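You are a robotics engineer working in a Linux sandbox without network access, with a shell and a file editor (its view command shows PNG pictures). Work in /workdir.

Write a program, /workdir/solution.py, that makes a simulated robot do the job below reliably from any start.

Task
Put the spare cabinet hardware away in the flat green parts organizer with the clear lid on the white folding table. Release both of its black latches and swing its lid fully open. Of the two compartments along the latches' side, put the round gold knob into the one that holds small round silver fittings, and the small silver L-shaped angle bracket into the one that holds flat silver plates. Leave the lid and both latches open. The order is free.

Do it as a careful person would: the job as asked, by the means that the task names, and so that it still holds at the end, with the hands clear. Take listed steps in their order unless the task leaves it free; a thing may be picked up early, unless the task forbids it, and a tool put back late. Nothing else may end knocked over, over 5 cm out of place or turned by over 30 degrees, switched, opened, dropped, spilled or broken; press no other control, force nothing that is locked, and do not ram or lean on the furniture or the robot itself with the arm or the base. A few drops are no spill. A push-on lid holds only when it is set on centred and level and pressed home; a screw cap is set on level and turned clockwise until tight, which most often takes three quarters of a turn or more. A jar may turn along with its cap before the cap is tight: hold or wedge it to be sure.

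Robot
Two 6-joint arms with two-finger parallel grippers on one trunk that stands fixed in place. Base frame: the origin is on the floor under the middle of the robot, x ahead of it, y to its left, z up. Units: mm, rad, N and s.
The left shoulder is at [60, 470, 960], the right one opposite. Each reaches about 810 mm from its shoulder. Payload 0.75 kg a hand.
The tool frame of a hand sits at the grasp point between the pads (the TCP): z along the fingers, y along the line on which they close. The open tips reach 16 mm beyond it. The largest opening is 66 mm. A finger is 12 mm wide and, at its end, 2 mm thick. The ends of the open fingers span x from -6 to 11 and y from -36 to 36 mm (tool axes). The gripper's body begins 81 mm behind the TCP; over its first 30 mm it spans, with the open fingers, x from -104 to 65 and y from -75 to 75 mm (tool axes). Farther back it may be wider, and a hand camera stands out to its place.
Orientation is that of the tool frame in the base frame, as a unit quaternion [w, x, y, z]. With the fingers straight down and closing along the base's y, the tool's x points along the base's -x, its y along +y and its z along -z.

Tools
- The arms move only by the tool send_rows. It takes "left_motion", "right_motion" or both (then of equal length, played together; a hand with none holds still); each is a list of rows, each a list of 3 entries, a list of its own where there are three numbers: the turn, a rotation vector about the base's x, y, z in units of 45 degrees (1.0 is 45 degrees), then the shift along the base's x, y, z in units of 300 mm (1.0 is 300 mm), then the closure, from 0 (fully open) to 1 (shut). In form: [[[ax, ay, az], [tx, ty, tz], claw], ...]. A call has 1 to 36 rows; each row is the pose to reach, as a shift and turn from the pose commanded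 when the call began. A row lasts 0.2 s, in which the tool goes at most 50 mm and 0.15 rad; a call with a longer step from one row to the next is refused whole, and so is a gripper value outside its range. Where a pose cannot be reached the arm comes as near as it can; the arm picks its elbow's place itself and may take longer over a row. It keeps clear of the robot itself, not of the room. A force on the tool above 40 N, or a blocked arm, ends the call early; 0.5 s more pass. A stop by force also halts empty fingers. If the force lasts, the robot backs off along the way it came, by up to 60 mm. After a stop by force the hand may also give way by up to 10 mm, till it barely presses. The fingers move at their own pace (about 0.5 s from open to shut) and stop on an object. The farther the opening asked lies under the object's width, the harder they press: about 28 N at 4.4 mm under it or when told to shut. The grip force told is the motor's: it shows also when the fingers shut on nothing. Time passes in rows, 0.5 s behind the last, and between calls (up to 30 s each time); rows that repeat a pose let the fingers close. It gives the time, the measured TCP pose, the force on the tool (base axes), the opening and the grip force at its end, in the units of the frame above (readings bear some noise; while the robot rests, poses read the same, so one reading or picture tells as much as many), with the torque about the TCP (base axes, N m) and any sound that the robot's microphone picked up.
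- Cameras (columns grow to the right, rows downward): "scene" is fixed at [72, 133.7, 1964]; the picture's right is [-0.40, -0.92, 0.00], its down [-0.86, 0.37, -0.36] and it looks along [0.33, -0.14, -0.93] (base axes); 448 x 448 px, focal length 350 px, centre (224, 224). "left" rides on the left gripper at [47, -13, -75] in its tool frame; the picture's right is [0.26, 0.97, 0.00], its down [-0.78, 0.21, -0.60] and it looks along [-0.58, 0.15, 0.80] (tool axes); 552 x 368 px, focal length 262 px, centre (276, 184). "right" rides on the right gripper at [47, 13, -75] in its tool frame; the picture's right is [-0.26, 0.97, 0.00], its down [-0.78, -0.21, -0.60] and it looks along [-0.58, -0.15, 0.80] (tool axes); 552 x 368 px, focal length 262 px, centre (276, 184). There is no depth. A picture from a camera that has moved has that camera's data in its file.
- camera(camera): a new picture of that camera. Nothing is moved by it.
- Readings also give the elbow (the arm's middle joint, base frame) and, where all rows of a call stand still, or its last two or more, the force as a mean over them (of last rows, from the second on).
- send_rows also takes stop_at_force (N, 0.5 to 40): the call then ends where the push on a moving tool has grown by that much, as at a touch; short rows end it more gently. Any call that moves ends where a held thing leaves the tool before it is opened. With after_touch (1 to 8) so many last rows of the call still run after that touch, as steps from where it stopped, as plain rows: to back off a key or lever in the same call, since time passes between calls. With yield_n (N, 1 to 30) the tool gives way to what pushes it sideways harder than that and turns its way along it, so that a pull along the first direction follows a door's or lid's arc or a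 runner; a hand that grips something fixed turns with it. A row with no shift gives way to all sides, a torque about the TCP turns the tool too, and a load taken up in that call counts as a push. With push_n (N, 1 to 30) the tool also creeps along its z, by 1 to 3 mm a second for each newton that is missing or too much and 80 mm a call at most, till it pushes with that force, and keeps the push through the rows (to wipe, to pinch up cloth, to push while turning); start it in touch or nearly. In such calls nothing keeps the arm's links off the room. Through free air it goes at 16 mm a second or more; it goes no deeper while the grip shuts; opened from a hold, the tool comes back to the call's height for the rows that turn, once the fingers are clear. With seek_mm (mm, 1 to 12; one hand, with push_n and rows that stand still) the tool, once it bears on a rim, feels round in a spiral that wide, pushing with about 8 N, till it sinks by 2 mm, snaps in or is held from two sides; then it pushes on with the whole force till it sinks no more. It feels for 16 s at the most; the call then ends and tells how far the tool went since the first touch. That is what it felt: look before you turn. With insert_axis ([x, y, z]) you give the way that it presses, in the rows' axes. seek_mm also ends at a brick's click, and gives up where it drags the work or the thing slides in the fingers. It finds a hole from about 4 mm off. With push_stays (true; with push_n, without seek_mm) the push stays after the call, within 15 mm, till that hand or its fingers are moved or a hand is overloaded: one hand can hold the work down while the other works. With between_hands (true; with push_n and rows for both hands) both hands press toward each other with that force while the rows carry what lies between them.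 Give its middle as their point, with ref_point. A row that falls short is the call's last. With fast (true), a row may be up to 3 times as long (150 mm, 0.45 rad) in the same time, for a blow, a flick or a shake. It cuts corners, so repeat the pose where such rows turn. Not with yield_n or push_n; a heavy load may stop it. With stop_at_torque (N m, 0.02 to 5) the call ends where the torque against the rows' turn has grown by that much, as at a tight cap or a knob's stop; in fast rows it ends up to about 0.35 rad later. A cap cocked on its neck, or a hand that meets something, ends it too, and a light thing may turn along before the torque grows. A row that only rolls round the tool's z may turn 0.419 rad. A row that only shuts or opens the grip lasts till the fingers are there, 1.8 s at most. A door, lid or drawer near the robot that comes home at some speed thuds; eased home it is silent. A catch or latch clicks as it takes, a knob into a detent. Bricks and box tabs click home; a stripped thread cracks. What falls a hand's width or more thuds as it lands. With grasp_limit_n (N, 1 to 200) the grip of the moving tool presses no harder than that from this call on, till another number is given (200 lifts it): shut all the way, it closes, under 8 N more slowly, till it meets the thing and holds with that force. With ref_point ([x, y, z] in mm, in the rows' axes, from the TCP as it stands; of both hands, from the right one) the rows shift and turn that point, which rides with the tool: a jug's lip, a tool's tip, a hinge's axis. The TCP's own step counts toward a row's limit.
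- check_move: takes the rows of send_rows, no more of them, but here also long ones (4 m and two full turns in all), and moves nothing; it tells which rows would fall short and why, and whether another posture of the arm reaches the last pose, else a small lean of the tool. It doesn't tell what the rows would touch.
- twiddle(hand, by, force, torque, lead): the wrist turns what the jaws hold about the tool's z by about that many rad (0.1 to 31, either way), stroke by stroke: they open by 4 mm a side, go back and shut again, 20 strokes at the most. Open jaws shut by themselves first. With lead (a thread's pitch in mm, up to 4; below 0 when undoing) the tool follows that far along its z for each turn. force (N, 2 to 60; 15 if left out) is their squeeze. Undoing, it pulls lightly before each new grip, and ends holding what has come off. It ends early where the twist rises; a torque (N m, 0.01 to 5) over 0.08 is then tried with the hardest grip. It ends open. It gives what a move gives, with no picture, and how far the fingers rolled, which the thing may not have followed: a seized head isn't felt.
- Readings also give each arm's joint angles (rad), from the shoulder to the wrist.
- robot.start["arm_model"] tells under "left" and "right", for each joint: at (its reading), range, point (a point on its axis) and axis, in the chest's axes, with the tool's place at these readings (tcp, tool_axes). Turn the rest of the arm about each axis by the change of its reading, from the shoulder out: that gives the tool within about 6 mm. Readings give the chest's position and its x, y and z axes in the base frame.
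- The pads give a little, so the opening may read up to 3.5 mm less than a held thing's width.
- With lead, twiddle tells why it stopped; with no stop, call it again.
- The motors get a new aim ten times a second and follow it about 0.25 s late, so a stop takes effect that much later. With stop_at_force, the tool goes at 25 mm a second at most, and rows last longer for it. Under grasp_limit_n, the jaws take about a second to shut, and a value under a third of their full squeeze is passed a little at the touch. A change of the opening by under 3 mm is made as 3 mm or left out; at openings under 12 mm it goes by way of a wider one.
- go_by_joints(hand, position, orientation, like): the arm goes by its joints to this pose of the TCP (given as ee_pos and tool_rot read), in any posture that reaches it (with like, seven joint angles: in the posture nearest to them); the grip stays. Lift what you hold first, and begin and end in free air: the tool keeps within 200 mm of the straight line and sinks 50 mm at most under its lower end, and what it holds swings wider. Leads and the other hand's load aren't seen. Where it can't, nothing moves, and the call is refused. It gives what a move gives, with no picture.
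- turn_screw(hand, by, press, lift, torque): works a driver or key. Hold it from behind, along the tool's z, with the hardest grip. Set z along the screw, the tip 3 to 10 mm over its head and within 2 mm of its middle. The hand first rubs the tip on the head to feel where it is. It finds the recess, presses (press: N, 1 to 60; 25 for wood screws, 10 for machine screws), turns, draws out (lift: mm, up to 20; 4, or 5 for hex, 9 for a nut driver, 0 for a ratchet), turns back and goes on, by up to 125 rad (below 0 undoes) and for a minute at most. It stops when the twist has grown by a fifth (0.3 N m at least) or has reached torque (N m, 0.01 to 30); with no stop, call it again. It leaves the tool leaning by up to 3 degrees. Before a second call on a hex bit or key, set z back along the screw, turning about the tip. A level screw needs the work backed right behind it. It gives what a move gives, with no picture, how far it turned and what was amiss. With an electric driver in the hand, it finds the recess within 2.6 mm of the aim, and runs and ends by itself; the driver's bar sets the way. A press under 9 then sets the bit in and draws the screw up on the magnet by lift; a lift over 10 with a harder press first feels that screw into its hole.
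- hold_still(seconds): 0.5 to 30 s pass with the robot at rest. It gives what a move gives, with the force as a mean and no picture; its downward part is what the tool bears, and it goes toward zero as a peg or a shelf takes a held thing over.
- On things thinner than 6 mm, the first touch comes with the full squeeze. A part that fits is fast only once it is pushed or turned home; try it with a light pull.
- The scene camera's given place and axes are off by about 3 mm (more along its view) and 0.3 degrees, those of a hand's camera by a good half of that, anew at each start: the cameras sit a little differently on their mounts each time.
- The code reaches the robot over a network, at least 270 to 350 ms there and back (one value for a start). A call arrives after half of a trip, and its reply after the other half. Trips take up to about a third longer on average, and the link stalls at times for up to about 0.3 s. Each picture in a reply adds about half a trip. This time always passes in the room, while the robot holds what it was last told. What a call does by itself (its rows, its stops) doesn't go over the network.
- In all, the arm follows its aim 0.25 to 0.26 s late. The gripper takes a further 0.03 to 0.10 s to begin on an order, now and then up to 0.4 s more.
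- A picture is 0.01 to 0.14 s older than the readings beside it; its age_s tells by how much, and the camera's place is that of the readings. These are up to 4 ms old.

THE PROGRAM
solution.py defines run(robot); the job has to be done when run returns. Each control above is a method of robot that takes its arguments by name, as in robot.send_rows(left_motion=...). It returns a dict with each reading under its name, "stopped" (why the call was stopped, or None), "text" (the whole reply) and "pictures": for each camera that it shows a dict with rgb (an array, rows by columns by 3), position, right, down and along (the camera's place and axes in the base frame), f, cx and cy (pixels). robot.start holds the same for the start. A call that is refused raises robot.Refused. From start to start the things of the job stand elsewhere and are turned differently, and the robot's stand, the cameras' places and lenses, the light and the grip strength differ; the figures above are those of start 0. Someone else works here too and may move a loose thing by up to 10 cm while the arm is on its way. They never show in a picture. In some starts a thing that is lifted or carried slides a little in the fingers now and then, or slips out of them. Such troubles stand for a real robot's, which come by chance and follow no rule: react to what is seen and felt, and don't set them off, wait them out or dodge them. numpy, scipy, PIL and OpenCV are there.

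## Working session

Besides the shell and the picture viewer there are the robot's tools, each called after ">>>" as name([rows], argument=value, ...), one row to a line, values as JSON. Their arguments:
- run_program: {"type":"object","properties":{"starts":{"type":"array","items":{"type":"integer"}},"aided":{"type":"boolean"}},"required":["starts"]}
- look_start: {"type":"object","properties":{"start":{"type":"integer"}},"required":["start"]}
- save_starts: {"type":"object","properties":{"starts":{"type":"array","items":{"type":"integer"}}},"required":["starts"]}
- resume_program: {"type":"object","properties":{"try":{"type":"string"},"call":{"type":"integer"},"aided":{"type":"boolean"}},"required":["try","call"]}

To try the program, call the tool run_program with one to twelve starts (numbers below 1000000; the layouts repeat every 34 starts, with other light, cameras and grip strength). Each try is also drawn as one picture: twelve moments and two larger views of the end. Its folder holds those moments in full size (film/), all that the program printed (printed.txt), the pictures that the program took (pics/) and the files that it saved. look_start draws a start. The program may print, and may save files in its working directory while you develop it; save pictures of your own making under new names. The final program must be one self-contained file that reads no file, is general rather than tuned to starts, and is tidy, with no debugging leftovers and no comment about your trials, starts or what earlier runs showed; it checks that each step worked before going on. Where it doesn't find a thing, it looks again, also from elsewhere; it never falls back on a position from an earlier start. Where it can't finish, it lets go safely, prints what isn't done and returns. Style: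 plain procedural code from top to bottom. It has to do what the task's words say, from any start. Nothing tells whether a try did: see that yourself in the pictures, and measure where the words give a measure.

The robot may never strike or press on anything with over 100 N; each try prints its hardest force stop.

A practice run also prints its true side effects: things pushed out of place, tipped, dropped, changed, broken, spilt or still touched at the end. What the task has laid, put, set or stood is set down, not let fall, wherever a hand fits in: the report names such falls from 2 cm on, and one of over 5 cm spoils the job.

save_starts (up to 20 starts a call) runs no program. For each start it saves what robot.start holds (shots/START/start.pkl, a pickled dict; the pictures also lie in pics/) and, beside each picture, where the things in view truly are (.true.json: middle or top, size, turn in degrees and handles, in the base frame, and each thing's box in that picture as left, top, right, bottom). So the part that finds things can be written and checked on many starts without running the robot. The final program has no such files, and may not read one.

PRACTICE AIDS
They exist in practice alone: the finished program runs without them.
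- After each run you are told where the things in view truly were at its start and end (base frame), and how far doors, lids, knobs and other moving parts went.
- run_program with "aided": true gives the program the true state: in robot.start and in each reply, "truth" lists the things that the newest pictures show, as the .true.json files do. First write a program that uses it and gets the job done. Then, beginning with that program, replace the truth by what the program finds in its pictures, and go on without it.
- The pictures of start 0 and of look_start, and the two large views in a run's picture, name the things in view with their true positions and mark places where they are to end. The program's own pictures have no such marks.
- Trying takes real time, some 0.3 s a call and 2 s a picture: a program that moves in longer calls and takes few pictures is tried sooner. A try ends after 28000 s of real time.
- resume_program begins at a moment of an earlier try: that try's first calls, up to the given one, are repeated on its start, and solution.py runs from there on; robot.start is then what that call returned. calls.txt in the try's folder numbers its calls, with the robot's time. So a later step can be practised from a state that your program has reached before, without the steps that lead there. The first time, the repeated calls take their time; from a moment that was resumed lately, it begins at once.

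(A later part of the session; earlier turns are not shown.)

```bash
cd /workdir; cat src/9a_room.py src/9b_main.py
```

```text
# ---------------------------------------------------------------- making room

GYRATION = 125.0
OPEN = dict(lid=FULLY_OPEN, latch={-1: 60, 1: 60})


def offset_to(origin, axes):
    """Shift, and turn in degrees, from the organizer's pose to another one."""
    return origin - now.origin, np.degrees(rotvec(axes @ now.axes.T)[2])


def shifted_by(shift, spin):
    """The organizer's pose after a shift and a turn in rad."""
    return dict(origin=now.origin + shift, axes=turn(Z, spin) @ now.axes)


def case_gap():
    """Clearance between the case, with its latches, and the tall things."""
    case = at(*grid(np.arange(-166, 175, 17), np.arange(-121, 122, 22), [900, 960]))
    latches = at(*grid([174 + 0.55 * max(now.latch.values())], np.arange(-85, 86, 17), [945]))
    return box_gap(np.vstack([case, latches]), neighbour_boxes()[1:]).min()


def lid_gap(angle):
    lid = np.stack(grid(np.arange(-160, 170, 12), np.arange(-120, 121, 12), [LID_TOP]), -1)
    return box_gap(on_lid(lid, [angle]), neighbour_boxes()[1:]).min()


def gap_after(shift, spin):
    return supposing(lambda: min(case_gap(), lid_gap(now.lid)), **shifted_by(shift, spin))


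def next_leg(shift, yaw):
    """The first leg of a slide: where the straight way is tight, the turn is made at a place with more room."""
    goal = np.array([shift[0], shift[1], GYRATION * np.radians(yaw)])
    need = min(gap_after(shift, np.radians(yaw)), 8 if lid_is_shut() else 20) - 2
    places = [distance * turn(Z, k * np.pi / 6) @ X for distance in (25, 45, 65, 85) for k in range(12)]

    def cost(way):
        legs = list(zip([0 * Z] + way, way))
        poses = np.concatenate([np.linspace(a, b, int(norm(b - a) / 14) + 2)[1:] for a, b in legs])
        tight = sum(max(need - gap_after(p * [1, 1, 0], p[2] / GYRATION), 0) for p in poses)
        overhang = now.edge + 70 - now.origin[0] - poses[:, 0].min()
        return sum(10 + 0.15 * norm(b - a) for a, b in legs) + 1.5 * tight + 2 * max(overhang, 0)

    ways = [[goal], [goal * Z, goal]] + [[place, place + goal * Z, goal] for place in places]
    leg = min(ways, key=cost)[0]
    leg /= max(1, abs(np.degrees(leg[2] / GYRATION)) / 25, norm(leg[:2]) / 70)
    note('leg', leg @ now.axes)
    return leg * [1, 1, 0], leg[2] / GYRATION


def plan_drag(hand, origin, axes):
    """A point by which a hand can draw the organizer toward a pose.

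    Under fingertips on the shut lid it swings round like a trailer. Pinched by a divider, it can also be
    turned with the hand, as far as the grip is firm.
    """
    shut, (shift, yaw) = lid_is_shut(), offset_to(origin, axes)
    if shut:
        u, v, z = grid(np.arange(-125, 126, 25), np.arange(-90, 91, 30), [LID_TOP])
        R = attitudes(40, 10, 8)
        i, k = grid(range(len(u)), range(len(R)))
        R = R[k]
    else:
        u, v, z = np.array([[u, 0, 926] for u in (-90, -65, -35, 35, 75, 115)]
                           + [[-2, v, 926] for v in (-82, -35, 35, 82)]).T
        i, tilt, sense = grid(range(len(u)), np.radians(np.arange(-40, 41, 10)), [0, np.pi])
        R = tool_axes(rotvec(now.axes)[2] + sense + np.pi / 2 * (v[i] == 0), tilt)
    start = at(u, v, z)
    way, arm = origin + np.stack([u, v, z], -1) @ axes.T - start, start - at(0, 0, z)
    spin = np.cross(arm, way)[:, 2] / (GYRATION ** 2 + norm(arm) ** 2)
    forced = (0 if shut else now.firmness) * (np.radians(yaw) - spin)
    spin, twist = spin + forced, (not shut) * (spin + forced)
    glide = way + arm - apply(turn(Z, spin), arm)
    cost = np.hypot(norm(glide - shift), GYRATION * (spin - np.radians(yaw))) + 0.2 * GYRATION * np.abs(forced)
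    cost -= 0.03 * (arm * unit(way + 1e-6)).sum(-1)
    for share in (0.5, 1):
        cost += [1.5 * max(8 - gap_after(share * a, share * b), 0) for a, b in zip(glide, spin)]
    cost[np.minimum(start, start + way)[:, 0] < now.edge + 15] = np.inf
    R = turn(Z, twist[:, None] * [0, 0, 1, 1])[i] @ R[:, None]
    p = on_tip(np.stack([start + 55 * Z, start, start + way, start + way + 55 * Z], 1)[i], R)
    q = solve(hand, p, R)
    cost = cost[i] + 0.004 * tilt_of(R[:, 0]) ** 2 + strain(q).max(1) + np.abs(q[:, 0, 5] - joints(hand)[5])
    cost[~continuous(q)] = np.inf

    def clear(j):
        centres, radii = body(hand, q[j], 30)
        # At the end of the way, the organizer and its lid have moved along.
        from_end = centres[:, 2:] - now.origin - glide[i[j], None, None]
        centres[:, 2:] = now.origin + from_end @ turn(Z, spin[i[j], None])
        return ((room_gap(hand, q[j], 30, neighbour_boxes()).min(1) > 18)
                & ((box_gap(centres, organizer_boxes()) - radii)[..., FINGERS:].min((1, 2)) > 12))

    k = first_that(cost, clear)
    if k is not None:
        return plan_of(hand, cost[k], p[k], R[k], way=p[k, 2] - p[k, 1],
                       twist=twist[i[k]], glide=glide[i[k]], spin=spin[i[k]])
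    return None


def plan_leg(shift, spin):
    """The drag that gains most for its cost: over a whole leg of a slide, or over a part of it."""
    best = None
    for share in (1, 0.6, 0.3):
        if best is None or best.cost > 15 / share:
            plan = best_of(plan_drag(hand, **shifted_by(share * shift, share * spin)) for hand in HANDS)
            if plan is not None:
                plan.cost = (plan.cost + 10) / share
            best = best_of([best, plan])
    return best


def drag(plan):
    """Press on the lid, or pinch a divider, and move the hand until it has gone the planned way."""
    hand, shut = plan.hand, lid_is_shut()
    options = pressing(9) if shut else {}
    travel(hand, path_of(plan)[0], 1 if shut else 1 - 30 / 66)
    follow(hand, path_of(plan, 4 * Z)[1:2])
    nudge(hand, rows=6, claw=1, **options)
    goal, attitude = pose(hand)[0] + plan.way, turn(Z, plan.twist) @ pose(hand)[1]
    tell(hand, 'drag')
    for _ in range(4):
        way = (goal - pose(hand)[0]) * [1, 1, 0]
        twist = 0 if shut else rotvec(attitude @ pose(hand)[1].T)[2]
        size = norm(way) + GYRATION * abs(twist)
        if size < 3 or width(hand) > 5.5 or not nudge(hand, way, twist * Z, int(size / 8) + 2, **options):
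            break
    tell(hand, 'dragged')
    if width(hand) > 5.5:
        now.firmness = 0.3
    if not shut:
        nudge(hand, rows=2, claw=1 - 30 / 66)
    shift_organizer(*plan.glide[:2], plan.spin)
    rise(hand, 55)
    if not shut:
        sight_from_above(look("scene"), 8, 0.6)


def slide(origin, axes, far_enough=lambda: False):
    """Slide the organizer over the table to a pose, in moderate steps."""
    shift, yaw = offset_to(origin, axes)
    for _ in range(5 + int(abs(yaw) / 15 + norm(shift) / 50)):
        note('slide left', shift @ now.axes, yaw)
        if norm(shift) < 5 and abs(yaw) < 2.5 or far_enough():
            return
        plan = plan_leg(*next_leg(shift, yaw))
        if plan is None:
            return
        take_turn(plan.hand)
        drag(plan)
        track(8)
        spy('scene')
        shift, yaw = offset_to(origin, axes)


def cost_of(plans):
    plan = best_of(plans)
    return np.inf if plan is None else plan.cost


def standing_costs():
    """Costs of the organizer's pose as such: near the tall things, the table's edge, or far from its home."""
    gap = case_gap()
    yield np.inf if gap < 4 else max(14 - gap, 0)
    gap = lid_gap(FULLY_OPEN)
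    yield 1.2 * max(22 - gap, 0) + 6 * max(8 - gap, 0)
    yield 3 * max(now.edge + 75 - now.origin[0], 0)
    shift, yaw = offset_to(*now.home)
    yield 0.5 * max(norm(shift) - 30, 0) + max(abs(yaw) - 15, 0)


def release_cost(thing, hand):
    """Least cost for a hand of setting a thing into its compartment, wherever it may come from."""
    best = np.inf
    for tilt in (0, 16, -16, 32, -32, 40, -40):
        if 0.012 * tilt ** 2 < best:
            grasp = SimpleNamespace(hand=hand, R=tool_axes(thing.spot[3], np.radians(tilt)))
            best = min(best, 0.012 * tilt ** 2 + cost_of([plan_release(grasp, thing, compartment(thing), [])]))
    return best


def in_the_way(thing):
    return thing.spot[2] == LID_TOP or box_gap(corners_of(thing), case_boxes()).min() < 14


def working_costs():
    """Costs of the steps that are left, with the organizer where it stands."""
    yield from standing_costs()
    for side in now.latch:
        if now.latch[side] < LATCH_OPEN:
            yield 2 * max(now.edge - 12 - at(130, side * LATCH_V, 0)[0], 0)
            yield cost_of(plan_spread(hand, side) for hand in HANDS)
    if lid_is_shut():
        yield cost_of(plan_lift(hand) for hand in HANDS)
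    for thing in now.things:
        yield 15 * in_the_way(thing)
        yield supposing(lambda: min(release_cost(thing, hand) + 25 * (norm(thing.spot[:3] - SHOULDER[hand]) > 640)
                                    for hand in HANDS), **OPEN)
    if now.lid < FULLY_OPEN - 3:
        yield supposing(lambda: 0.2 * cost_of(plan_swing(hand) for hand in HANDS), lid=max(now.lid, 20))


def best_pose(costs):
    """The pose near its home at which some costs, and that of sliding the organizer there, are least."""
    def total(origin, axes, bound):
        shift, yaw = offset_to(origin, axes)
        value = 12 * (origin is not now.origin) + 0.12 * norm(shift) + 0.4 * abs(yaw)

        def add_up(value=value):
            for cost in costs():
                value += cost
                if value >= bound:
                    break
            return value

        return value if value >= bound else supposing(add_up, origin=origin, axes=axes)

    best = total(now.origin, now.axes, np.inf), now.origin, now.axes
    rounds = [(grid([0, 22, 38, 56], np.arange(0, 360, 45), [0, -14, 14, -28, 28]), now.home),
              (grid([40, 68], np.arange(0, 360, 45), [-42, 42, -56, 56]), now.home),
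              (grid([0, 9], np.arange(0, 360, 60), [0, -6, 6]), None)]
    for moves, centre in rounds:
        origin, axes = centre or best[1:]
        for distance, heading, yaw in sorted(zip(*moves), key=lambda move: abs(move[2])):
            if distance or not heading:
                trial = origin + distance * turn(Z, np.radians(heading)) @ axes[:, 0], turn(Z, np.radians(yaw)) @ axes
                best = min(best, (total(*trial, best[0]), *trial), key=lambda found: found[0])
    note('best pose', best[0], (best[1] - now.home[0]) @ now.home[1], np.degrees(rotvec(best[2] @ now.home[1].T)[2]))
    return best[1:]


def table_views(hand):
    """Close views of the table on a hand's own side; they are taken once."""
    if hand not in now.table_views:
        now.table_views[hand] = []
        take_turn(hand)
        for x in (120, 250):
            goal = plan_view(hand, np.array([now.edge + x, SHOULDER[hand][1], TABLE]), 380,
                             extra=lambda R: 60 * np.abs(apply(R, mount(hand)[1][:, 0])[:, 0]))
            if goal is not None:
                travel(hand, goal, 0)
                now.table_views[hand].append(look(hand))
    return now.table_views[hand]


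def bare_places(views):
    """Places on the table, and a dislike for each: how far from bare it looks, and how near unknown things are."""
    x, y = np.meshgrid(np.arange(now.edge - 20, now.edge + 480, 3.0), np.arange(-900, 900, 3.0))
    points = np.stack([x, y, 0 * x + TABLE], -1)
    known = grown(organizer_boxes() + neighbour_boxes()[1:], 20)
    marked, coloured = np.full(x.shape, np.nan), np.zeros(x.shape)
    for view in views:
        pixels = project(view, points)
        unhidden = np.isinf(ray_depths(view, pixels.reshape(-1, 2), known).min(-1)).reshape(x.shape)
        seen = in_sight(view, points) & unhidden
        light, colour = sample(view.light, pixels), 1 - sample(tint(view, "white"), pixels)
        rough = np.abs(cv2.GaussianBlur(light, (0, 0), 0.7) - cv2.GaussianBlur(light, (0, 0), 4))
        marked = np.where(seen, np.fmax(marked, np.maximum(colour, np.clip(rough / 0.06 - 0.5, 0, 1))), marked)
        coloured = np.maximum(coloured, seen * colour)

    def disc(size):
        return cv2.getStructuringElement(cv2.MORPH_ELLIPSE, (size, size))

    def distance_to(patches, size):
        patches = cv2.morphologyEx(np.uint8(patches & (x > now.edge + 30)), cv2.MORPH_OPEN, disc(size))
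        return 3 * cv2.distanceTransform(1 - patches, cv2.DIST_L2, 3)

    share = cv2.filter2D(np.nan_to_num(marked, nan=1), -1, disc(19) / disc(19).sum())
    large = distance_to(coloured > 0.9, 19)
    small = distance_to(cv2.blur(np.nan_to_num(marked), (3, 3)) > 0.65, 3)
    dislike = (150 * share + 0.4 * np.maximum(130 - large, 0) + 0.2 * np.maximum(46 - small, 0) ** 2
               + 0.4 * np.maximum(now.edge + 65 - x, 0))
    dislike[(share > 0.2) | (x < now.edge + 35)] = np.inf
    return points[::3, ::3].reshape(-1, 3), dislike[::3, ::3].ravel()


def delivery_cost(thing, others, final):
    """Cost of putting a thing away once the organizer is in its final state, which must leave the thing alone."""
    def question():
        return np.inf if in_the_way(thing) else min(cost_of([plan_carry(thing, compartment(thing), others)]), 200)

    return supposing(question, **final)


def parking(thing, place, others, final):
    """The goal of setting a thing on a place on the table, turned so that it can be put away from there."""
    yaws = YAWS[::3 if thing.lie.turns > 1 else len(YAWS)]
    costs = [min(delivery_cost(standing(thing, np.append(place, yaw)), others, final), 1000) for yaw in yaws]
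    return SimpleNamespace(places=place[None], level=TABLE,
                           dislike=np.interp(YAWS, yaws, costs, period=2 * np.pi)[None])


def transfer_cost(thing, goal, others):
    """Cost of bringing a thing to a goal on the table: at once, or by way of the lid."""
    cost = cost_of([plan_carry(thing, goal, others)])
    if np.isinf(cost) and lid_is_shut() and thing.spot[2] == TABLE:
        lid = lid_top()
        halfway = standing(thing, np.array([*lid.places[lid.dislike.argmin(), :2], LID_TOP, thing.spot[3]]))
        cost = 25 + cost_of([plan_carry(halfway, goal, others)])
    return cost


def better_place(thing, view, final):
    """The cost of putting a thing away by way of the best bare place on the table, and that goal."""
    releases = {hand: supposing(lambda: release_cost(thing, hand), **final) for hand in HANDS}
    hands = [hand for hand in HANDS if releases[hand] < min(releases.values()) + 25]
    places, cost = bare_places([view] + [close for hand in hands for close in table_views(hand)])
    dump('place', view=view, thing=thing, final=final)
    others = other_things(thing)
    room = np.minimum(box_gap(places + 70 * Z, organizer_boxes()), box_gap(places + 20 * Z, others) - 10)
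    room = np.minimum(room, supposing(lambda: box_gap(places + 70 * Z, organizer_boxes()), **final))
    over = supposing(lambda: box_gap(places + 220 * Z, organizer_boxes() + neighbour_boxes()[1:]), **final)
    cost += 0.5 * np.maximum(70 - room, 0) + 0.3 * np.maximum(110 - over, 0) + 0.03 * norm(places - thing.spot[:3])
    cost[room < 40] = np.inf
    least = cost + np.min([releases[hand] + 0.2 * np.maximum(norm(places - SHOULDER[hand]) - 540, 0)
                           for hand in HANDS], 0)
    best = np.inf, None
    for _ in range(24):
        k = np.argmin(least)
        if least[k] >= best[0]:
            break
        goal = parking(thing, places[k], others, final)
        if cost[k] + goal.dislike.min() < best[0]:
            best = min(best, (cost[k] + transfer_cost(thing, goal, others), goal), key=lambda found: found[0])
        least[norm(places - places[k]) < 40] = np.inf
    note('better place', thing.name, best[0], best[1] and best[1].places[0], best[1] and best[1].dislike[0, ::3])
    return best


def back_off(thing):
    """Slide the organizer away from a thing that it keeps the hands from."""
    def costs():
        yield next(standing_costs())
        yield np.inf if box_gap(corners_of(thing), case_boxes()).min() < 10 else 0
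        if lid_is_shut():
            yield 2 * cost_of(plan_grasp(hand, thing, tilt, other_things(thing))
                              for hand in HANDS for tilt in (0, -16, 16))
        else:
            yield from standing_costs()
            yield cost_of([plan_carry(thing, compartment(thing), other_things(thing))])

    slide(*best_pose(costs))


def clear_away(thing, final):
    """Move a thing that would be in the organizer's way, or out of reach, to a better place."""
    for _ in range(5):
        cost = delivery_cost(thing, other_things(thing), final)
        note('delivery', thing.name, cost)
        if cost < (200 if thing.parked else 50):
            return
        value, goal = better_place(thing, track(4), final)
        if value >= cost:
            break
        thing.parked = carry(thing, lambda: goal)
        if not thing.parked and not (lid_is_shut() and carry(thing, lid_top)):
            back_off(thing)
    if thing.spot[2] == LID_TOP:
        raise Trouble(f"the {thing.name} can't be taken off the lid")


def make_room():
    """Bring the organizer, and the things beside it, to where the steps that are left can be done."""
    shut_if_ajar()
    view = track(8)
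    for thing in now.things:
        find(thing, view)
    origin, axes = best_pose(working_costs)
    if lid_is_shut():
        for thing in now.things:
            clear_away(thing, dict(origin=origin, axes=axes, **OPEN))
    slide(origin, axes)


# ---------------------------------------------------------------- the job

def seen_floor(view, side):
    """Points just over a front compartment's floor that a picture shows past the walls."""
    points = at(*grid(np.arange(20, 131, 2.0), side * np.arange(16, 99, 2.0), [FLOOR + 8]))
    rim = (on_level(view, project(view, points), RIM) - at(74.5, 57 * side, RIM)) @ now.axes
    return points[in_sight(view, points) & np.all(np.abs(rim[:, :2]) < [71, 54], -1)]


def tell_compartments(view):
    """The plates cover much more of their compartment's floor with silver than the round fittings do."""
    silver = {}
    for side in (-1, 1):
        shine = sample(view.light - 3 * view.green, project(view, seen_floor(view, side)))
        silver[side] = np.percentile(shine, 78) - np.percentile(shine, 45) if len(shine) > 300 else 0
    knob, bracket = now.things
    bracket.side = max(silver, key=silver.get)
    knob.side = -bracket.side
    note('silver', silver[-1], silver[1])


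def put_away(thing):
    """Carry a thing to its compartment; where no hand can, look at it closely, and then make it easier to get at."""
    for attempt in range(7):
        thing.cornered = attempt > 2
        carried = carry(thing, lambda: compartment(thing))
        if in_compartment(thing):
            now.things = [other for other in now.things if other is not thing]
            return
        if carried:
            continue
        if attempt == 0:
            peer(thing, thing.spot[:3], 230, [40, 130])
        elif thing.spot[2] == FLOOR:
            draw_out(thing)
        elif attempt % 2:
            clear_away(thing, {})
        else:
            back_off(thing)
    raise Trouble(f"no hand can bring the {thing.name} to its compartment")


def out_of_place(margin=0):
    shift, yaw = offset_to(*(now.home or (now.origin, now.axes)))
    return bool(norm(shift) > 44 - margin or abs(yaw) > 26 - margin)


def set_back():
    """Slide the organizer back toward where it stood, if it has got too far from there."""
    def costs():
        yield from standing_costs()
        shift, yaw = offset_to(*now.home)
        yield 10 * max(norm(shift) - 34, 0) + 10 * max(abs(yaw) - 20, 0) + abs(offset_to(*present)[1])

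    for _ in range(2):
        if now.home is not None:
            track(6)
            note('home', offset_to(*now.home)[0] @ now.axes, offset_to(*now.home)[1])
        if not out_of_place():
            return
        shut_if_ajar()
        present = now.origin, now.axes
        slide(*best_pose(costs), lambda: not out_of_place(3) and lid_gap(now.lid) > 5)


def check_lid():
    """Sliding the organizer may have let its lid sink back."""
    angle = see_lid(12) or see_lid(FULLY_OPEN)
    now.lid = now.lid if angle is None else min(angle, FULLY_OPEN)
    if now.lid < OPEN_ENOUGH:
        raise Trouble("the lid hasn't stayed open")


def get_bearings():
    """Find the organizer and what stands round it, and keep its pose as its home."""
    view = look("scene")
    if not find_organizer(view):
        if not search_organizer():
            raise Trouble("the organizer isn't found")
        view = track(10)
    survey(view, now.beside)
    now.home = now.origin, now.axes


def do_job():
    """Do whatever is left of the job."""
    if now.home is None:
        get_bearings()
    if len(now.things) == 2:
        tell_compartments(track(4))
    if lid_is_shut() and min(now.latch.values()) < 30:
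        make_room()
        for side in (1, -1):
            if now.latch[side] < 30:
                open_latch(side)
    if now.lid < OPEN_ENOUGH:
        make_room()
        open_lid()
    view = track(4)
    if len(now.things) == 2:
        tell_compartments(view)
    for thing in now.things:
        find(thing, view)
    for thing in sorted(now.things, key=lambda thing: delivery_cost(thing, other_things(thing), {})):
        put_away(thing)
    for closely in (True, False):
        check_latches(closely)
        set_back()
    check_lid()
    track(4)


def let_go(hand):
    """Set down whatever a hand holds, if it can where it took it; open the fingers and lift them clear."""
    thing = now.loaded[hand]
    if thing:
        with suppress(Trouble):
            travel(hand, thing.taken_from)
        nudge(hand, (TABLE - pose(hand)[0][2]) * Z, stop_at_force=15)
        lost(thing, hand)
    nudge(hand, rows=3, claw=max(1 - (width(hand) + 16) / 66, 0))
    rise(hand, max(1040 - pose(hand)[0][2], 0))


def left_undone():
    left = [f"the {thing.name} isn't put away" for thing in now.things]
    left += ["a latch isn't open" for angle in now.latch.values() if angle < 35]
    left += ["the lid isn't fully open"] * bool(now.lid < OPEN_ENOUGH)
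    return left + ["the organizer isn't back in its place"] * out_of_place()


def set_up(robot):
    now.robot, now.reading = robot, robot.start
    now.offset, now.bias = ({hand: np.zeros(size) for hand in HANDS} for size in (3, 6))
    now.adrift, now.calibrated, now.loaded = (dict.fromkeys(HANDS, value) for value in (False, False, None))
    now.aim, now.claw = {hand: joints(hand) for hand in HANDS}, dict.fromkeys(HANDS, 0.0)
    now.latch, now.lid, now.things, now.table_views = {-1: 0.0, 1: 0.0}, 0.0, loose_things(), {}
    now.origin, now.axes, now.home, now.firmness = 0 * Z, np.eye(3), None, 1.0
    now.edge, now.driver, now.cup = 150.0, None, None
    now.random = np.random.default_rng(0)
    now.beside = view_of("left", robot.start["pictures"]["left"])


def run(robot):
    set_up(robot)
    dev_start(robot)
    for step in [do_job] * 4 + [set_back] * 2:
        try:
            step()
            break
        except Exception as trouble:
            say(f"Setback: {trouble}.")
            dev_trace()
            for hand in HANDS:
                with suppress(robot.Refused):
                    let_go(hand)
    for what in left_undone():
        say(f"Not done: {what}.")
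    dev_end()
```

```bash
cd /workdir; cat src/8_carry.py
```

```text
# ---------------------------------------------------------------- the knob and the bracket

YAWS = np.radians(np.arange(0, 360, 15))


def lying(shape, period, half, height, grip, width, turns=12, scatter=0):
    """A way in which a thing may lie: its looks and the yaw after which they repeat, its size, and its pinch."""
    return SimpleNamespace(shape=shape, period=period, low=[-half[0], -half[1], 0], high=[*half, height],
                           grip=grip, width=width, turns=turns, scatter=scatter)


def loose_things():
    """The two things to put away."""
    knob = SimpleNamespace(name="knob", ways=24, rest=6, side=1, lies=[
        lying(KNOB, 0.001, [13, 13], 27, grip=[0, 0, 23], width=31, turns=1)])
    bracket = SimpleNamespace(name="bracket", ways=2, rest=12, side=-1, lies=[
        lying(BRACKET, 2 * np.pi, [20, 15], 40, grip=[-19, 0, 27], width=2),
        lying(TENT, np.pi, [15, 28], 29, grip=[0, 0, 26], width=30),
        lying(TIPPED, 2 * np.pi, [20, 20], 30, grip=[-19, 7, 24], width=2, turns=1200, scatter=28)])
    for thing in (knob, bracket):
        thing.spot, thing.lie, thing.levels = None, thing.lies[0], [TABLE]
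        thing.seen_elsewhere = thing.cornered = thing.parked = False
    return [knob, bracket]


def thing_box(thing):
    return box(thing.spot[:3], turn(Z, thing.spot[3]), thing.lie.low, thing.lie.high)


def other_things(thing):
    return [thing_box(other) for other in now.things if other is not thing and other.spot is not None]


def standing(thing, spot):
    """The thing as it would be at another spot."""
    return SimpleNamespace(**{**vars(thing), "spot": spot})


def corners_of(thing):
    return placed(block(thing.lie.low, thing.lie.high), thing.spot)


def spot_in(view, thing, radius):
    """Look for a thing in a picture, within a radius of where it was. Returns whether it is found.

    Only a close view of the whole thing tells whether it has tipped over.
    """
    centre = now.origin if thing.spot is None else thing.spot[:3]

    def search(lie, level):
        def allowed(points):
            in_reach = (points[..., 0] > now.edge - 15) & (points[..., 0] < now.edge + 320)
            there = off_organizer(points) & in_reach if level == TABLE else ~off_organizer(points)
            return there & (norm(points[..., :2] - centre[:2]) < radius)

        return locate([view], lie.shape, allowed, lie.turns, 8, level, lie.scatter)

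    found, least = None, 170
    for lie in thing.lies if view.close else [thing.lie]:
        if found and lie.scatter:
            break
        spot, area = max((search(lie, level) for level in thing.levels), key=lambda fit: fit[1])
        note('spot', thing.name, spot, area, 'tipped' * bool(lie.scatter), 'tent' * (lie.shape is TENT))
        dump_spot(view, thing, radius)
        whole = np.all(np.abs(project(view, placed(block(lie.low, lie.high), spot)) - view.size / 2) < view.size / 2)
        if area > least and (whole or lie is thing.lies[0]):
            found, least = (spot, lie), area + 80
    if found:
        spot, thing.lie = found
        if thing.spot is not None:
            spot[3] += thing.lie.period * np.round((thing.spot[3] - spot[3]) / thing.lie.period)
        thing.spot, thing.levels = spot, [spot[2]]
    return bool(found)


def peer(thing, place, distance, radii):
    """Look for a thing from above a place, in widening circles round where it was. Returns whether it is found."""
    hand, inside = "left" if place[1] > -60 else "right", not off_organizer(place)
    take_turn(hand)
    goal = plan_view(hand, np.append(place[:2], RIM if inside else TABLE), distance, between=inside)
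    if goal is None:
        return False
    travel(hand, goal, 0)
    view = look(hand)
    return any(spot_in(view, thing, radius) for radius in radii)


def overhung(thing):
    """Whether a latch or the lid may hide a thing where it was seen last."""
    if thing.spot is None or thing.levels != [TABLE]:
        return False
    return box_gap(np.linspace(thing.spot[:3], thing.spot[:3] + 90 * Z, 5), organizer_boxes()).min() < 25


def find(thing, view):
    """Find a thing in a scene picture, or else by sweeping round its place with the hands' cameras."""
    if spot_in(view, thing, 350 if thing.spot is None else 130):
        return
    centre = now.origin + TABLE * Z if thing.spot is None else thing.spot[:3]
    places = np.stack(grid([now.edge + 70, now.edge + 220], centre[1] + np.arange(-320, 321, 160), [TABLE]), -1)
    places = [centre] * 2 * (thing.spot is not None) + list(places[off_organizer(places)])
    if max(thing.levels) > TABLE:
        places += list(at(*grid([-75, 75], [-57, 57], [TABLE])))
    for k, place in enumerate(sorted(places, key=lambda place: norm(place - centre))):
        if peer(thing, place, 260 + 50 * (k % 2), [80, 400]) or k == 1 and overhung(thing):
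            return
    raise Trouble(f"the {thing.name} isn't found")


def plan_grasp(hand, thing, tilt, others):
    """A way to come down on a thing with the fingers leaning by `tilt` about the line on which they close.

    Between the case's walls, or where the thing is cornered, the hand opens less, leans farther and passes closer.
    """
    inside = thing.spot[2] == FLOOR
    leans = np.arange(-30, 31, 10) if inside or thing.cornered else [0, -12, 12]
    opening, spare = (thing.lie.width + 11, -2) if inside or thing.cornered else (thing.lie.width + 25, 4)
    heading, lean = grid(np.arange(thing.ways) * 2 * np.pi / thing.ways, leans)
    R = tool_axes(thing.spot[3] + heading, np.radians(tilt)) @ turn(X, np.radians(lean))
    back, tall, up = -R[:, :, 2], obstacles(thing.spot[2]), (105 if inside else 55) * Z
    if not inside and box_gap(np.linspace(corners_of(thing), corners_of(thing) + up, 6)[1:], tall).min() < 3:
        return None
    p = placed(thing.lie.grip, thing.spot) + np.stack([50 * back + up - 30 * Z, 40 * back, 0 * back, 0 * back + up], 1)
    q = solve(hand, p, R[:, None])
    cost = strain(q).max(1) + np.abs(q[:, 0, 5]) + 3 * np.abs(q[:, 0, 3]) + 8 * np.maximum(q[:, 0, 4] - 1.7, 0)
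    k = np.flatnonzero(continuous(q))
    gap = np.minimum(room_gap(hand, q[k], opening, tall + others).min(1) - spare,
                     room_gap(hand, q[k], opening, neighbour_boxes(35) + organizer_boxes(), FINGERS).min(1) - 6)
    if not np.any(gap > 0):
        return None
    cost[k] += np.where(gap > 0, np.maximum(14 - gap, 0), np.inf) + 0.7 * np.abs(lean[k])
    k = k[np.argmin(cost[k])]
    return SimpleNamespace(cost=cost[k], hand=hand, p=p[k], R=R[k], opening=opening)


def plan_release(grasp, thing, goal, others):
    """A way to set a grasped thing down as it lay. A goal gives places, and a dislike for each place and yaw."""
    hand, boxes, opening = grasp.hand, obstacles(goal.level) + others, thing.lie.width + 14
    corners = corners_of(thing) - thing.spot[:3]
    k, yaw = grid(range(len(goal.places)), YAWS)
    spin, places = turn(Z, yaw - thing.spot[3]), goal.places[k]
    R = spin @ grasp.R
    back = np.array([45, 20, 0])[:, None] * (Z - R[:, None, :, 2])
    p = (places + apply(spin, placed(thing.lie.grip, thing.spot) - thing.spot[:3]))[:, None] + back
    q = solve(hand, p, R[:, None])
    cost = (goal.dislike + 0 * YAWS).ravel() + strain(q).max(1) + np.abs(q[:, 0, 5]) + 3 * np.abs(q[:, 0, 3])
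    cost[~continuous(q)] = np.inf
    held = (places[:, None] + corners @ inverse(spin))[:, None] + back[:, :, None]

    def clear(i):
        return ((room_gap(hand, q[i], opening, boxes).min(1) > 7) & (box_gap(held[i], boxes).min((1, 2)) > 9)
                & (room_gap(hand, q[i], opening, neighbour_boxes(35) + organizer_boxes(), FINGERS).min(1) > 7))

    k = first_that(cost, clear)
    if k is None:
        return None
    return plan_of(hand, cost[k], p[k], R[k], spot=np.array([*places[k, :2], goal.level, yaw[k]]))


def plan_carry(thing, goal, others):
    """The cheapest pair of a grasp and a release."""
    best = None
    for tilt in sorted(range(-48, 49, 8), key=abs):
        for hand in HANDS:
            cost = 0.012 * tilt ** 2
            grasp = plan_grasp(hand, thing, tilt, others) if best is None or cost < best.cost else None
            release = grasp and plan_release(grasp, thing, goal, others)
            if release:
                cost += grasp.cost + release.cost
                best = best_of([best, SimpleNamespace(cost=cost, hand=hand, grasp=grasp, release=release)])
    return best


def compartment(thing):
    """The goal of setting a thing into its compartment."""
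    u, v, drop = grid([-24, 0, 24], [-14, 0, 14], [0, 10, 24])
    return SimpleNamespace(places=at(74.5 + u, 57 * thing.side + v, FLOOR + thing.rest + drop), level=FLOOR,
                           dislike=(0.2 * np.hypot(u, v) + 0.08 * drop ** 2 + 0.03 * np.abs(u * v))[:, None])


def in_compartment(thing):
    return np.all(np.abs((thing.spot[:3] - at(74.5, 57 * thing.side, FLOOR)) @ now.axes) < [74, 56, 1])


def lid_top():
    """The goal of setting a thing on the shut lid, where both hands get at it."""
    places = at(*grid(np.arange(-120, 101, 30), np.arange(-84, 85, 28), [LID_TOP]))
    dislike = np.max([norm(places - SHOULDER[hand]) for hand in HANDS], 0) / 3
    return SimpleNamespace(places=places, level=LID_TOP, dislike=dislike[:, None] - dislike.min())


def pick(thing, grasp):
    """Close in on a thing by the hand's camera, pinch it and lift it. Returns whether it is in the hand."""
    hand, planned, lie = grasp.hand, thing.spot, thing.lie

    def path():
        spin = turn(Z, thing.spot[3] - planned[3])
        return solve(hand, (grasp.p - planned[:3]) @ spin.T + thing.spot[:3], spin @ grasp.R, 1)

    def shifted():
        return norm(thing.spot[:3] - planned[:3]) > 14 or np.cos(thing.spot[3] - planned[3]) < 0.93

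    above = path()[:1]
    travel(hand, above[0], 1 - grasp.opening / 66)
    for step, radius in ((1, 110), (2, 25)):
        missing = not spot_in(look(hand), thing, radius) and not thing.seen_elsewhere
        if missing or shifted() or thing.lie is not lie or np.isnan(path()).any():
            follow(hand, above)
            if missing:
                find(thing, track(4))
                thing.seen_elsewhere = peer(thing, thing.spot[:3], 230, [30]) or not shifted()
            return False
        if step == 2:
            settle(hand, path()[1])
        follow(hand, np.linspace(joints(hand), path()[step], 3)[1:])
        settle(hand, path()[step], 2.5)
    tell(hand, 'at thing')
    grip(hand, 0)
    tell(hand, 'gripped')
    now.loaded[hand], thing.seen_elsewhere, thing.taken_from = thing, False, path()[3]
    if holds(hand):
        follow(hand, path()[3:])
    if holds(hand):
        return True
    note('NOT HELD', bool(now.loaded[hand]))
    lost(thing, hand)
    grip(hand, grasp.opening)
    rise(hand, grasp.p[3, 2] + 10 - pose(hand)[0][2])
    find(thing, track(4))
    return False


def holds(hand):
    """Whether a hand still has its load: empty fingers shut all the way."""
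    return bool(now.loaded[hand]) and width(hand) > 0.4


def lost(thing, hand):
    """A thing has left the hand: it lies somewhere below."""
    thing.spot = np.array([*pose(hand)[0][:2], TABLE, thing.spot[3]])
    thing.levels, now.loaded[hand] = [TABLE, LID_TOP if lid_is_shut() else FLOOR], None
    note('LOST', thing.name, pose(hand)[0])


def put(thing, release):
    """Take the held thing to its place and let go of it there. Returns whether it is seen to lie there."""
    hand, done = release.hand, 0
    travel(hand, path_of(release)[0])
    if holds(hand) and release.spot[2] > TABLE:
        sight(hand, 2)
    path = path_of(release)
    while holds(hand) and done < len(path):
        if follow(hand, path[done, None]):
            settle(hand, path[done], 2.5)
        done += 1
    arrived, now.loaded[hand] = holds(hand), None
    tell(hand, 'put')
    if arrived:
        grip(hand, max(thing.lie.width, width(hand)) + 14)
        thing.spot, thing.levels = release.spot, [release.spot[2]]
    else:
        lost(thing, hand)
    anchor(hand)
    if done > 1:
        follow(hand, path[done - 2::-1])
    spy(hand)
    if not arrived:
        find(thing, track(4))
    elif not spot_in(look(hand), thing, 50) and not spot_in(track(4), thing, 50):
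        print(f"The {thing.name} isn't seen where it was set down.")
    return arrived


def draw_out(thing):
    """Draw a thing out of a corner of the case toward the compartment's middle, under the shut fingertips."""
    top = thing.spot[:3] + thing.lie.high[2] * Z
    way = at(*np.sign((top - now.origin) @ now.axes)[:2] * [75, 57], top[2]) - top
    plan = plan_stroke(top + np.array([80 * Z, 10 * Z + 4 * unit(way), way, way + 80 * Z]), obstacles(FLOOR), 1)
    if plan is None:
        return
    take_turn(plan.hand)
    travel(plan.hand, plan.path[0], 1)
    follow(plan.hand, plan.path[1:2])
    settle(plan.hand, plan.path[1])
    tell(plan.hand, 'over')
    if nudge(plan.hand, rows=12, **pressing(4)):
        nudge(plan.hand, way, rows=10, **pressing(4))
    tell(plan.hand, 'drawn')
    rise(plan.hand, 80)
    find(thing, track(4))


def carry(thing, goal_of):
    """Take a thing to a goal. Returns False if no hand can."""
    for _ in range(8):
        plan = plan_carry(thing, goal_of(), other_things(thing))
        if plan is None:
            return False
        note('carry', thing.name, plan.hand, plan.cost, tilt_of(plan.grasp.R), plan.release.spot)
        take_turn(plan.hand)
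        if pick(thing, plan.grasp) and put(thing, plan.release):
            return True
    raise Trouble(f"the {thing.name} can't be picked up")
```

```bash
cd /workdir; cat dev/p23.py; cat dev/lg.sh; cat src/x_off.py; grep -n "Setback\|Not done\|stopped\|best pose\|delivery\|better place" runs/068_start3063/log.txt | cut -c1-150 | head -80
```

```text
import sys,glob,time
src=sys.argv[2]
exec(''.join(open(f).read() for f in sorted(glob.glob(src+'/[0-9]*.py'))+['/workdir/src/x_aid.py','/workdir/src/x_off.py']))
note=lambda *a:None
d=undump(sys.argv[1]); th=d['thing']
now.things=[th if x.name==th.name else x for x in now.things]
take_turn=lambda h:None; travel=lambda *a:None; plan_view=lambda *a,**k:None
_p,_t=parking,transfer_cost
def parking(t,pl,o,f):
    g=_p(t,pl,o,f); print('\n',pl[:2],'%.0f'%g.dislike.min(),end=' '); return g
def transfer_cost(*a):
    c=_t(*a); print('transfer %.0f'%c,end=''); return c
print(th.name,th.spot,{h:supposing(lambda: release_cost(th,h),**d['final']) for h in HANDS},now.driver,now.edge)
print('\n',better_place(th,d['view'],d['final'])[0])
#!/bin/bash
# lg.sh run [grep -v pattern]
for d in /workdir/runs/$1_start*; do echo "== ${d##*start}"; grep -Ev "${2:-zzz}" $d/log.txt | sed -E 's/ (left|right) t [0-9.]+//; s/left latch/L/; s/right latch/R/; s/ +/ /g; s/\(the readings.*//' | cut -c1-${3:-150} | awk '/^ TRUE/{printf " |%s", substr($0,6); next}{printf "\n%s",$0}'; echo; done
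import json
print=builtins.print
def layout(i):
    class Rb: start=pickle.load(open(f'/workdir/shots/{i}/start.pkl','rb'))
    begin(Rb)
    r={'truth':json.load(open(f'/workdir/shots/{i}/pics/000_scene.true.json'))['things']}
    now.origin,now.axes=true_org(r); now.latch={-1:0.,1:0.}; now.lid=0
    d=truth(r,'impact driver')
    now.driver=None
    if d: now.driver=np.array(d['centre'][:2]+[TABLE,np.radians(d['yaw'])])
    else: now.driver=np.array({4:[430,-200],6:[380,-150],12:[380,-50],18:[430,-100]}.get(i%34,[0,0])+[TABLE,.1745])
    r0={'truth':json.load(open(f'/workdir/shots/{i%34}/pics/000_scene.true.json'))['things']}
    if not d and truth(r0,'impact driver'): d=truth(r0,'impact driver'); now.driver=np.array(d['centre'][:2]+[TABLE,np.radians(d['yaw'])])
    now.cup=np.array(truth(r0,'green parts cup')['centre'][:2]+[TABLE,0.]); now.edge=now.cup[0]-76
    return r

def load(run,name):
    """Set the state of a saved picture; returns (camera, picture, reply)."""
    r=pickle.load(open(f'/workdir/runs/{run}/{name}.pkl','rb')); now.reading=r['state']; c=list(r['pictures'])[0]
    return c,r['pictures'][c],r
def draw(view,marks,pts=None,s=2,extra=None):
    im=rgb_of(view); im=cv2.resize(im,None,fx=s,fy=s,interpolation=cv2.INTER_CUBIC)
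    px=project(view,marks.points if pts is None else pts)
    for p,k in zip(px,marks.kind): cv2.circle(im,tuple(np.round(((p+.5)*s-.5)*8).astype(int).tolist()),7,[(255,0,0),(255,0,255),(0,0,255),(255,255,0),(255,0,0)][k],-1,shift=3)
    if extra: cv2.putText(im,extra,(5,20),0,0.6,(255,255,0),2)
    return im
def sheet(ims,cols,out='/workdir/dev/m.png',scale=1):
    h=max(i.shape[0] for i in ims); w=max(i.shape[1] for i in ims); W=np.zeros((h*((len(ims)+cols-1)//cols),w*cols,3),'uint8')
    for k,i in enumerate(ims): W[k//cols*h:k//cols*h+i.shape[0],k%cols*w:k%cols*w+i.shape[1]]=i
    Image.fromarray(cv2.resize(W,None,fx=scale,fy=scale,interpolation=cv2.INTER_AREA)).save(out)

def rgb_of(view):
    g=view.light+view.green*2/3; m=view.light-view.green/3
    return np.clip(np.exp(np.stack([m+view.warm/2,g,m-view.warm/2],-1))*230-20,0,255).astype('uint8')
def wrap(a): return (a+180)%360-180
def true_things(r):
    k,b=loose_things()
    for t,n in((k,'brass cabinet knob'),(b,'angle bracket')):
        x=truth(r,n); t.spot=np.array(x['centre'][:2]+[TABLE,np.radians(x['yaw'])])
    k.side,b.side=1,-1
    return [k,b]
def load_pic(run,name,width_=66):
    """State from a run's own picture (hand camera): joints by IK of the pose as read."""
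    hand=name.split('_')[1]; j=json.load(open(f'/workdir/runs/{run}/pics/{name}.json'))
    j=j.get('camera',j) if isinstance(j.get('camera'),dict) else j
    pic={k:np.array(j[k]) if isinstance(j[k],list) else j[k] for k in j}; pic['rgb']=np.array(Image.open(f'/workdir/runs/{run}/pics/{name}.png').convert('RGB'))
    return hand,pic

def undump(f):
    import os
    d=pickle.load(open(f,'rb')); un=lambda v:SimpleNamespace(**{k:(x.astype('float32') if getattr(x,'size',0)>999 else x) for k,x in vars(v).items()})
    class Rb: start=pickle.load(open(os.path.dirname(f)+'/start.pkl','rb'))
    vars(now).update(d['state']); now.robot=Rb; now.table_views={h:[un(v) for v in vs] for h,vs in now.table_views.items()}
    return {k:un(v) if hasattr(v,'light') else v for k,v in d.items()}
def dump(*a,**k): pass
def dump_spot(*a): pass
24:    best pose 115.90 [-5.  32.5  0. ] 50.00
25:    delivery knob 38.80
26:    delivery bracket 200
28:    better place bracket 78.78 [359.  72. 880.] [ 23.5  18.8  26.3  18.   27.3 200.   37.8  16.8]
29:    best pose inf [-0.2 -0.2  0. ] 0.03
31:    delivery bracket 200
33:    better place bracket 78.80 [359.  72. 880.] [ 23.5  18.8  26.3  18.   27.3 200.   37.8  16.8]
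34:    best pose inf [-0.2 -0.2  0. ] 0.06
36:    delivery bracket 200
38:    better place bracket 78.71 [359.  72. 880.] [ 23.5  18.8  26.3  18.   27.3 200.   37.8  16.8]
39:    best pose inf [-0.1  0.1  0. ] 0.08
41:    delivery bracket 200
43:    better place bracket 78.79 [359.  72. 880.] [ 23.5  18.8  26.3  18.   27.3 200.   37.8  16.8]
44:    best pose inf [-0.2 -0.2  0. ] 0.10
46:    delivery bracket 200
48:    better place bracket 78.77 [359.  72. 880.] [ 23.5  18.8  26.3  18.   27.3 200.   37.8  16.8]
49:    best pose inf [-0.2 -0.3  0. ] 0.10
157:    best pose 75.33 [ 3.9 31.9  0. ] 50.00
158:    delivery knob 35.53
159:    delivery bracket 200
161:    better place bracket 83.08 [359.  72. 880.] [ 20.6  18.2  23.3  22.2  24.7 200.   38.   17.3]
162:    best pose inf [-17.8  19.7   0. ] 48.20
164:    delivery bracket 200
166:    better place bracket 82.98 [359.  72. 880.] [ 20.6  18.2  23.3  22.2  24.7 200.   38.   17.3]
167:    best pose inf [-17.7  19.6   0. ] 48.26
169:    delivery bracket 200
171:    better place bracket 83.04 [359.  72. 880.] [ 20.6  18.2  23.3  22.2  24.7 200.   38.   17.3]
172:    best pose inf [-17.6  19.9   0. ] 48.25
174:    delivery bracket 200
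176:    better place bracket 83.06 [359.  72. 880.] [ 20.6  18.2  23.3  22.2  24.7 200.   38.   17.3]
177:    best pose inf [-17.6  19.9   0. ] 48.22
179:    delivery bracket 200
181:    better place bracket 83.08 [359.  72. 880.] [ 20.6  18.2  23.3  22.2  24.7 200.   38.   17.3]
182:    best pose inf [-17.8  19.5   0. ] 48.22
221:    best pose 77.06 [-5.6 18.9  0. ] 51.50
222:    delivery knob 29.66
223:    delivery bracket 200
225:    better place bracket 74.05 [359.  72. 880.] [28.5 31.1 26.3 13.5 28.5 31.1 26.3 13.5]
226:    best pose inf [-5.7 18.9  0. ] 51.51
228:    delivery bracket 200
230:    better place bracket 74.12 [359.  72. 880.] [28.5 31.1 26.3 13.5 28.5 31.1 26.3 13.5]
231:    best pose inf [-5.6 18.8  0. ] 51.53
233:    delivery bracket 200
235:    better place bracket 74.06 [359.  72. 880.] [28.5 31.1 26.3 13.5 28.5 31.1 26.3 13.5]
236:    best pose inf [-5.5 18.9  0. ] 51.51
238:    delivery bracket 200
240:    better place bracket 74.06 [359.  72. 880.] [28.5 31.1 26.3 13.5 28.5 31.1 26.3 13.5]
241:    best pose inf [-5.5 18.7  0. ] 51.54
243:    delivery bracket 200
245:    better place bracket 74.02 [359.  72. 880.] [28.5 31.1 26.3 13.5 28.5 31.1 26.3 13.5]
246:    best pose inf [-5.4 19.   0. ] 51.54
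298:Setback: the lid doesn't open.
321:    best pose 68.46 [30.2 19.5  0. ] 42.00
403:    delivery bracket 200
405:    better place bracket inf None None
406:    best pose inf [27.5 17.4  0. ] 45.42
408:    delivery bracket 200
410:    better place bracket inf None None
411:    best pose inf [27.5 17.4  0. ] 45.44
413:    delivery bracket 200
415:    better place bracket inf None None
416:    best pose inf [27.5 17.3  0. ] 45.43
418:Setback: no hand can bring the bracket to its compartment.
610:    delivery bracket 200
612:    better place bracket inf None None
613:    best pose inf [27.4 17.3  0. ] 45.43
615:    delivery bracket 200
617:    better place bracket inf None None
618:    best pose inf [27.3 17.3  0. ] 45.41
620:    delivery bracket 200
622:    better place bracket inf None None
623:    best pose inf [27.4 17.4  0. ] 45.41
625:Setback: no hand can bring the bracket to its compartment.
660:    delivery bracket 200
662:    better place bracket inf None None
663:    best pose inf [27.4 17.3  0. ] 45.46
665:    delivery bracket 200
667:    better place bracket inf None None
668:    best pose inf [27.3 17.3  0. ] 45.40
670:    delivery bracket 200
```

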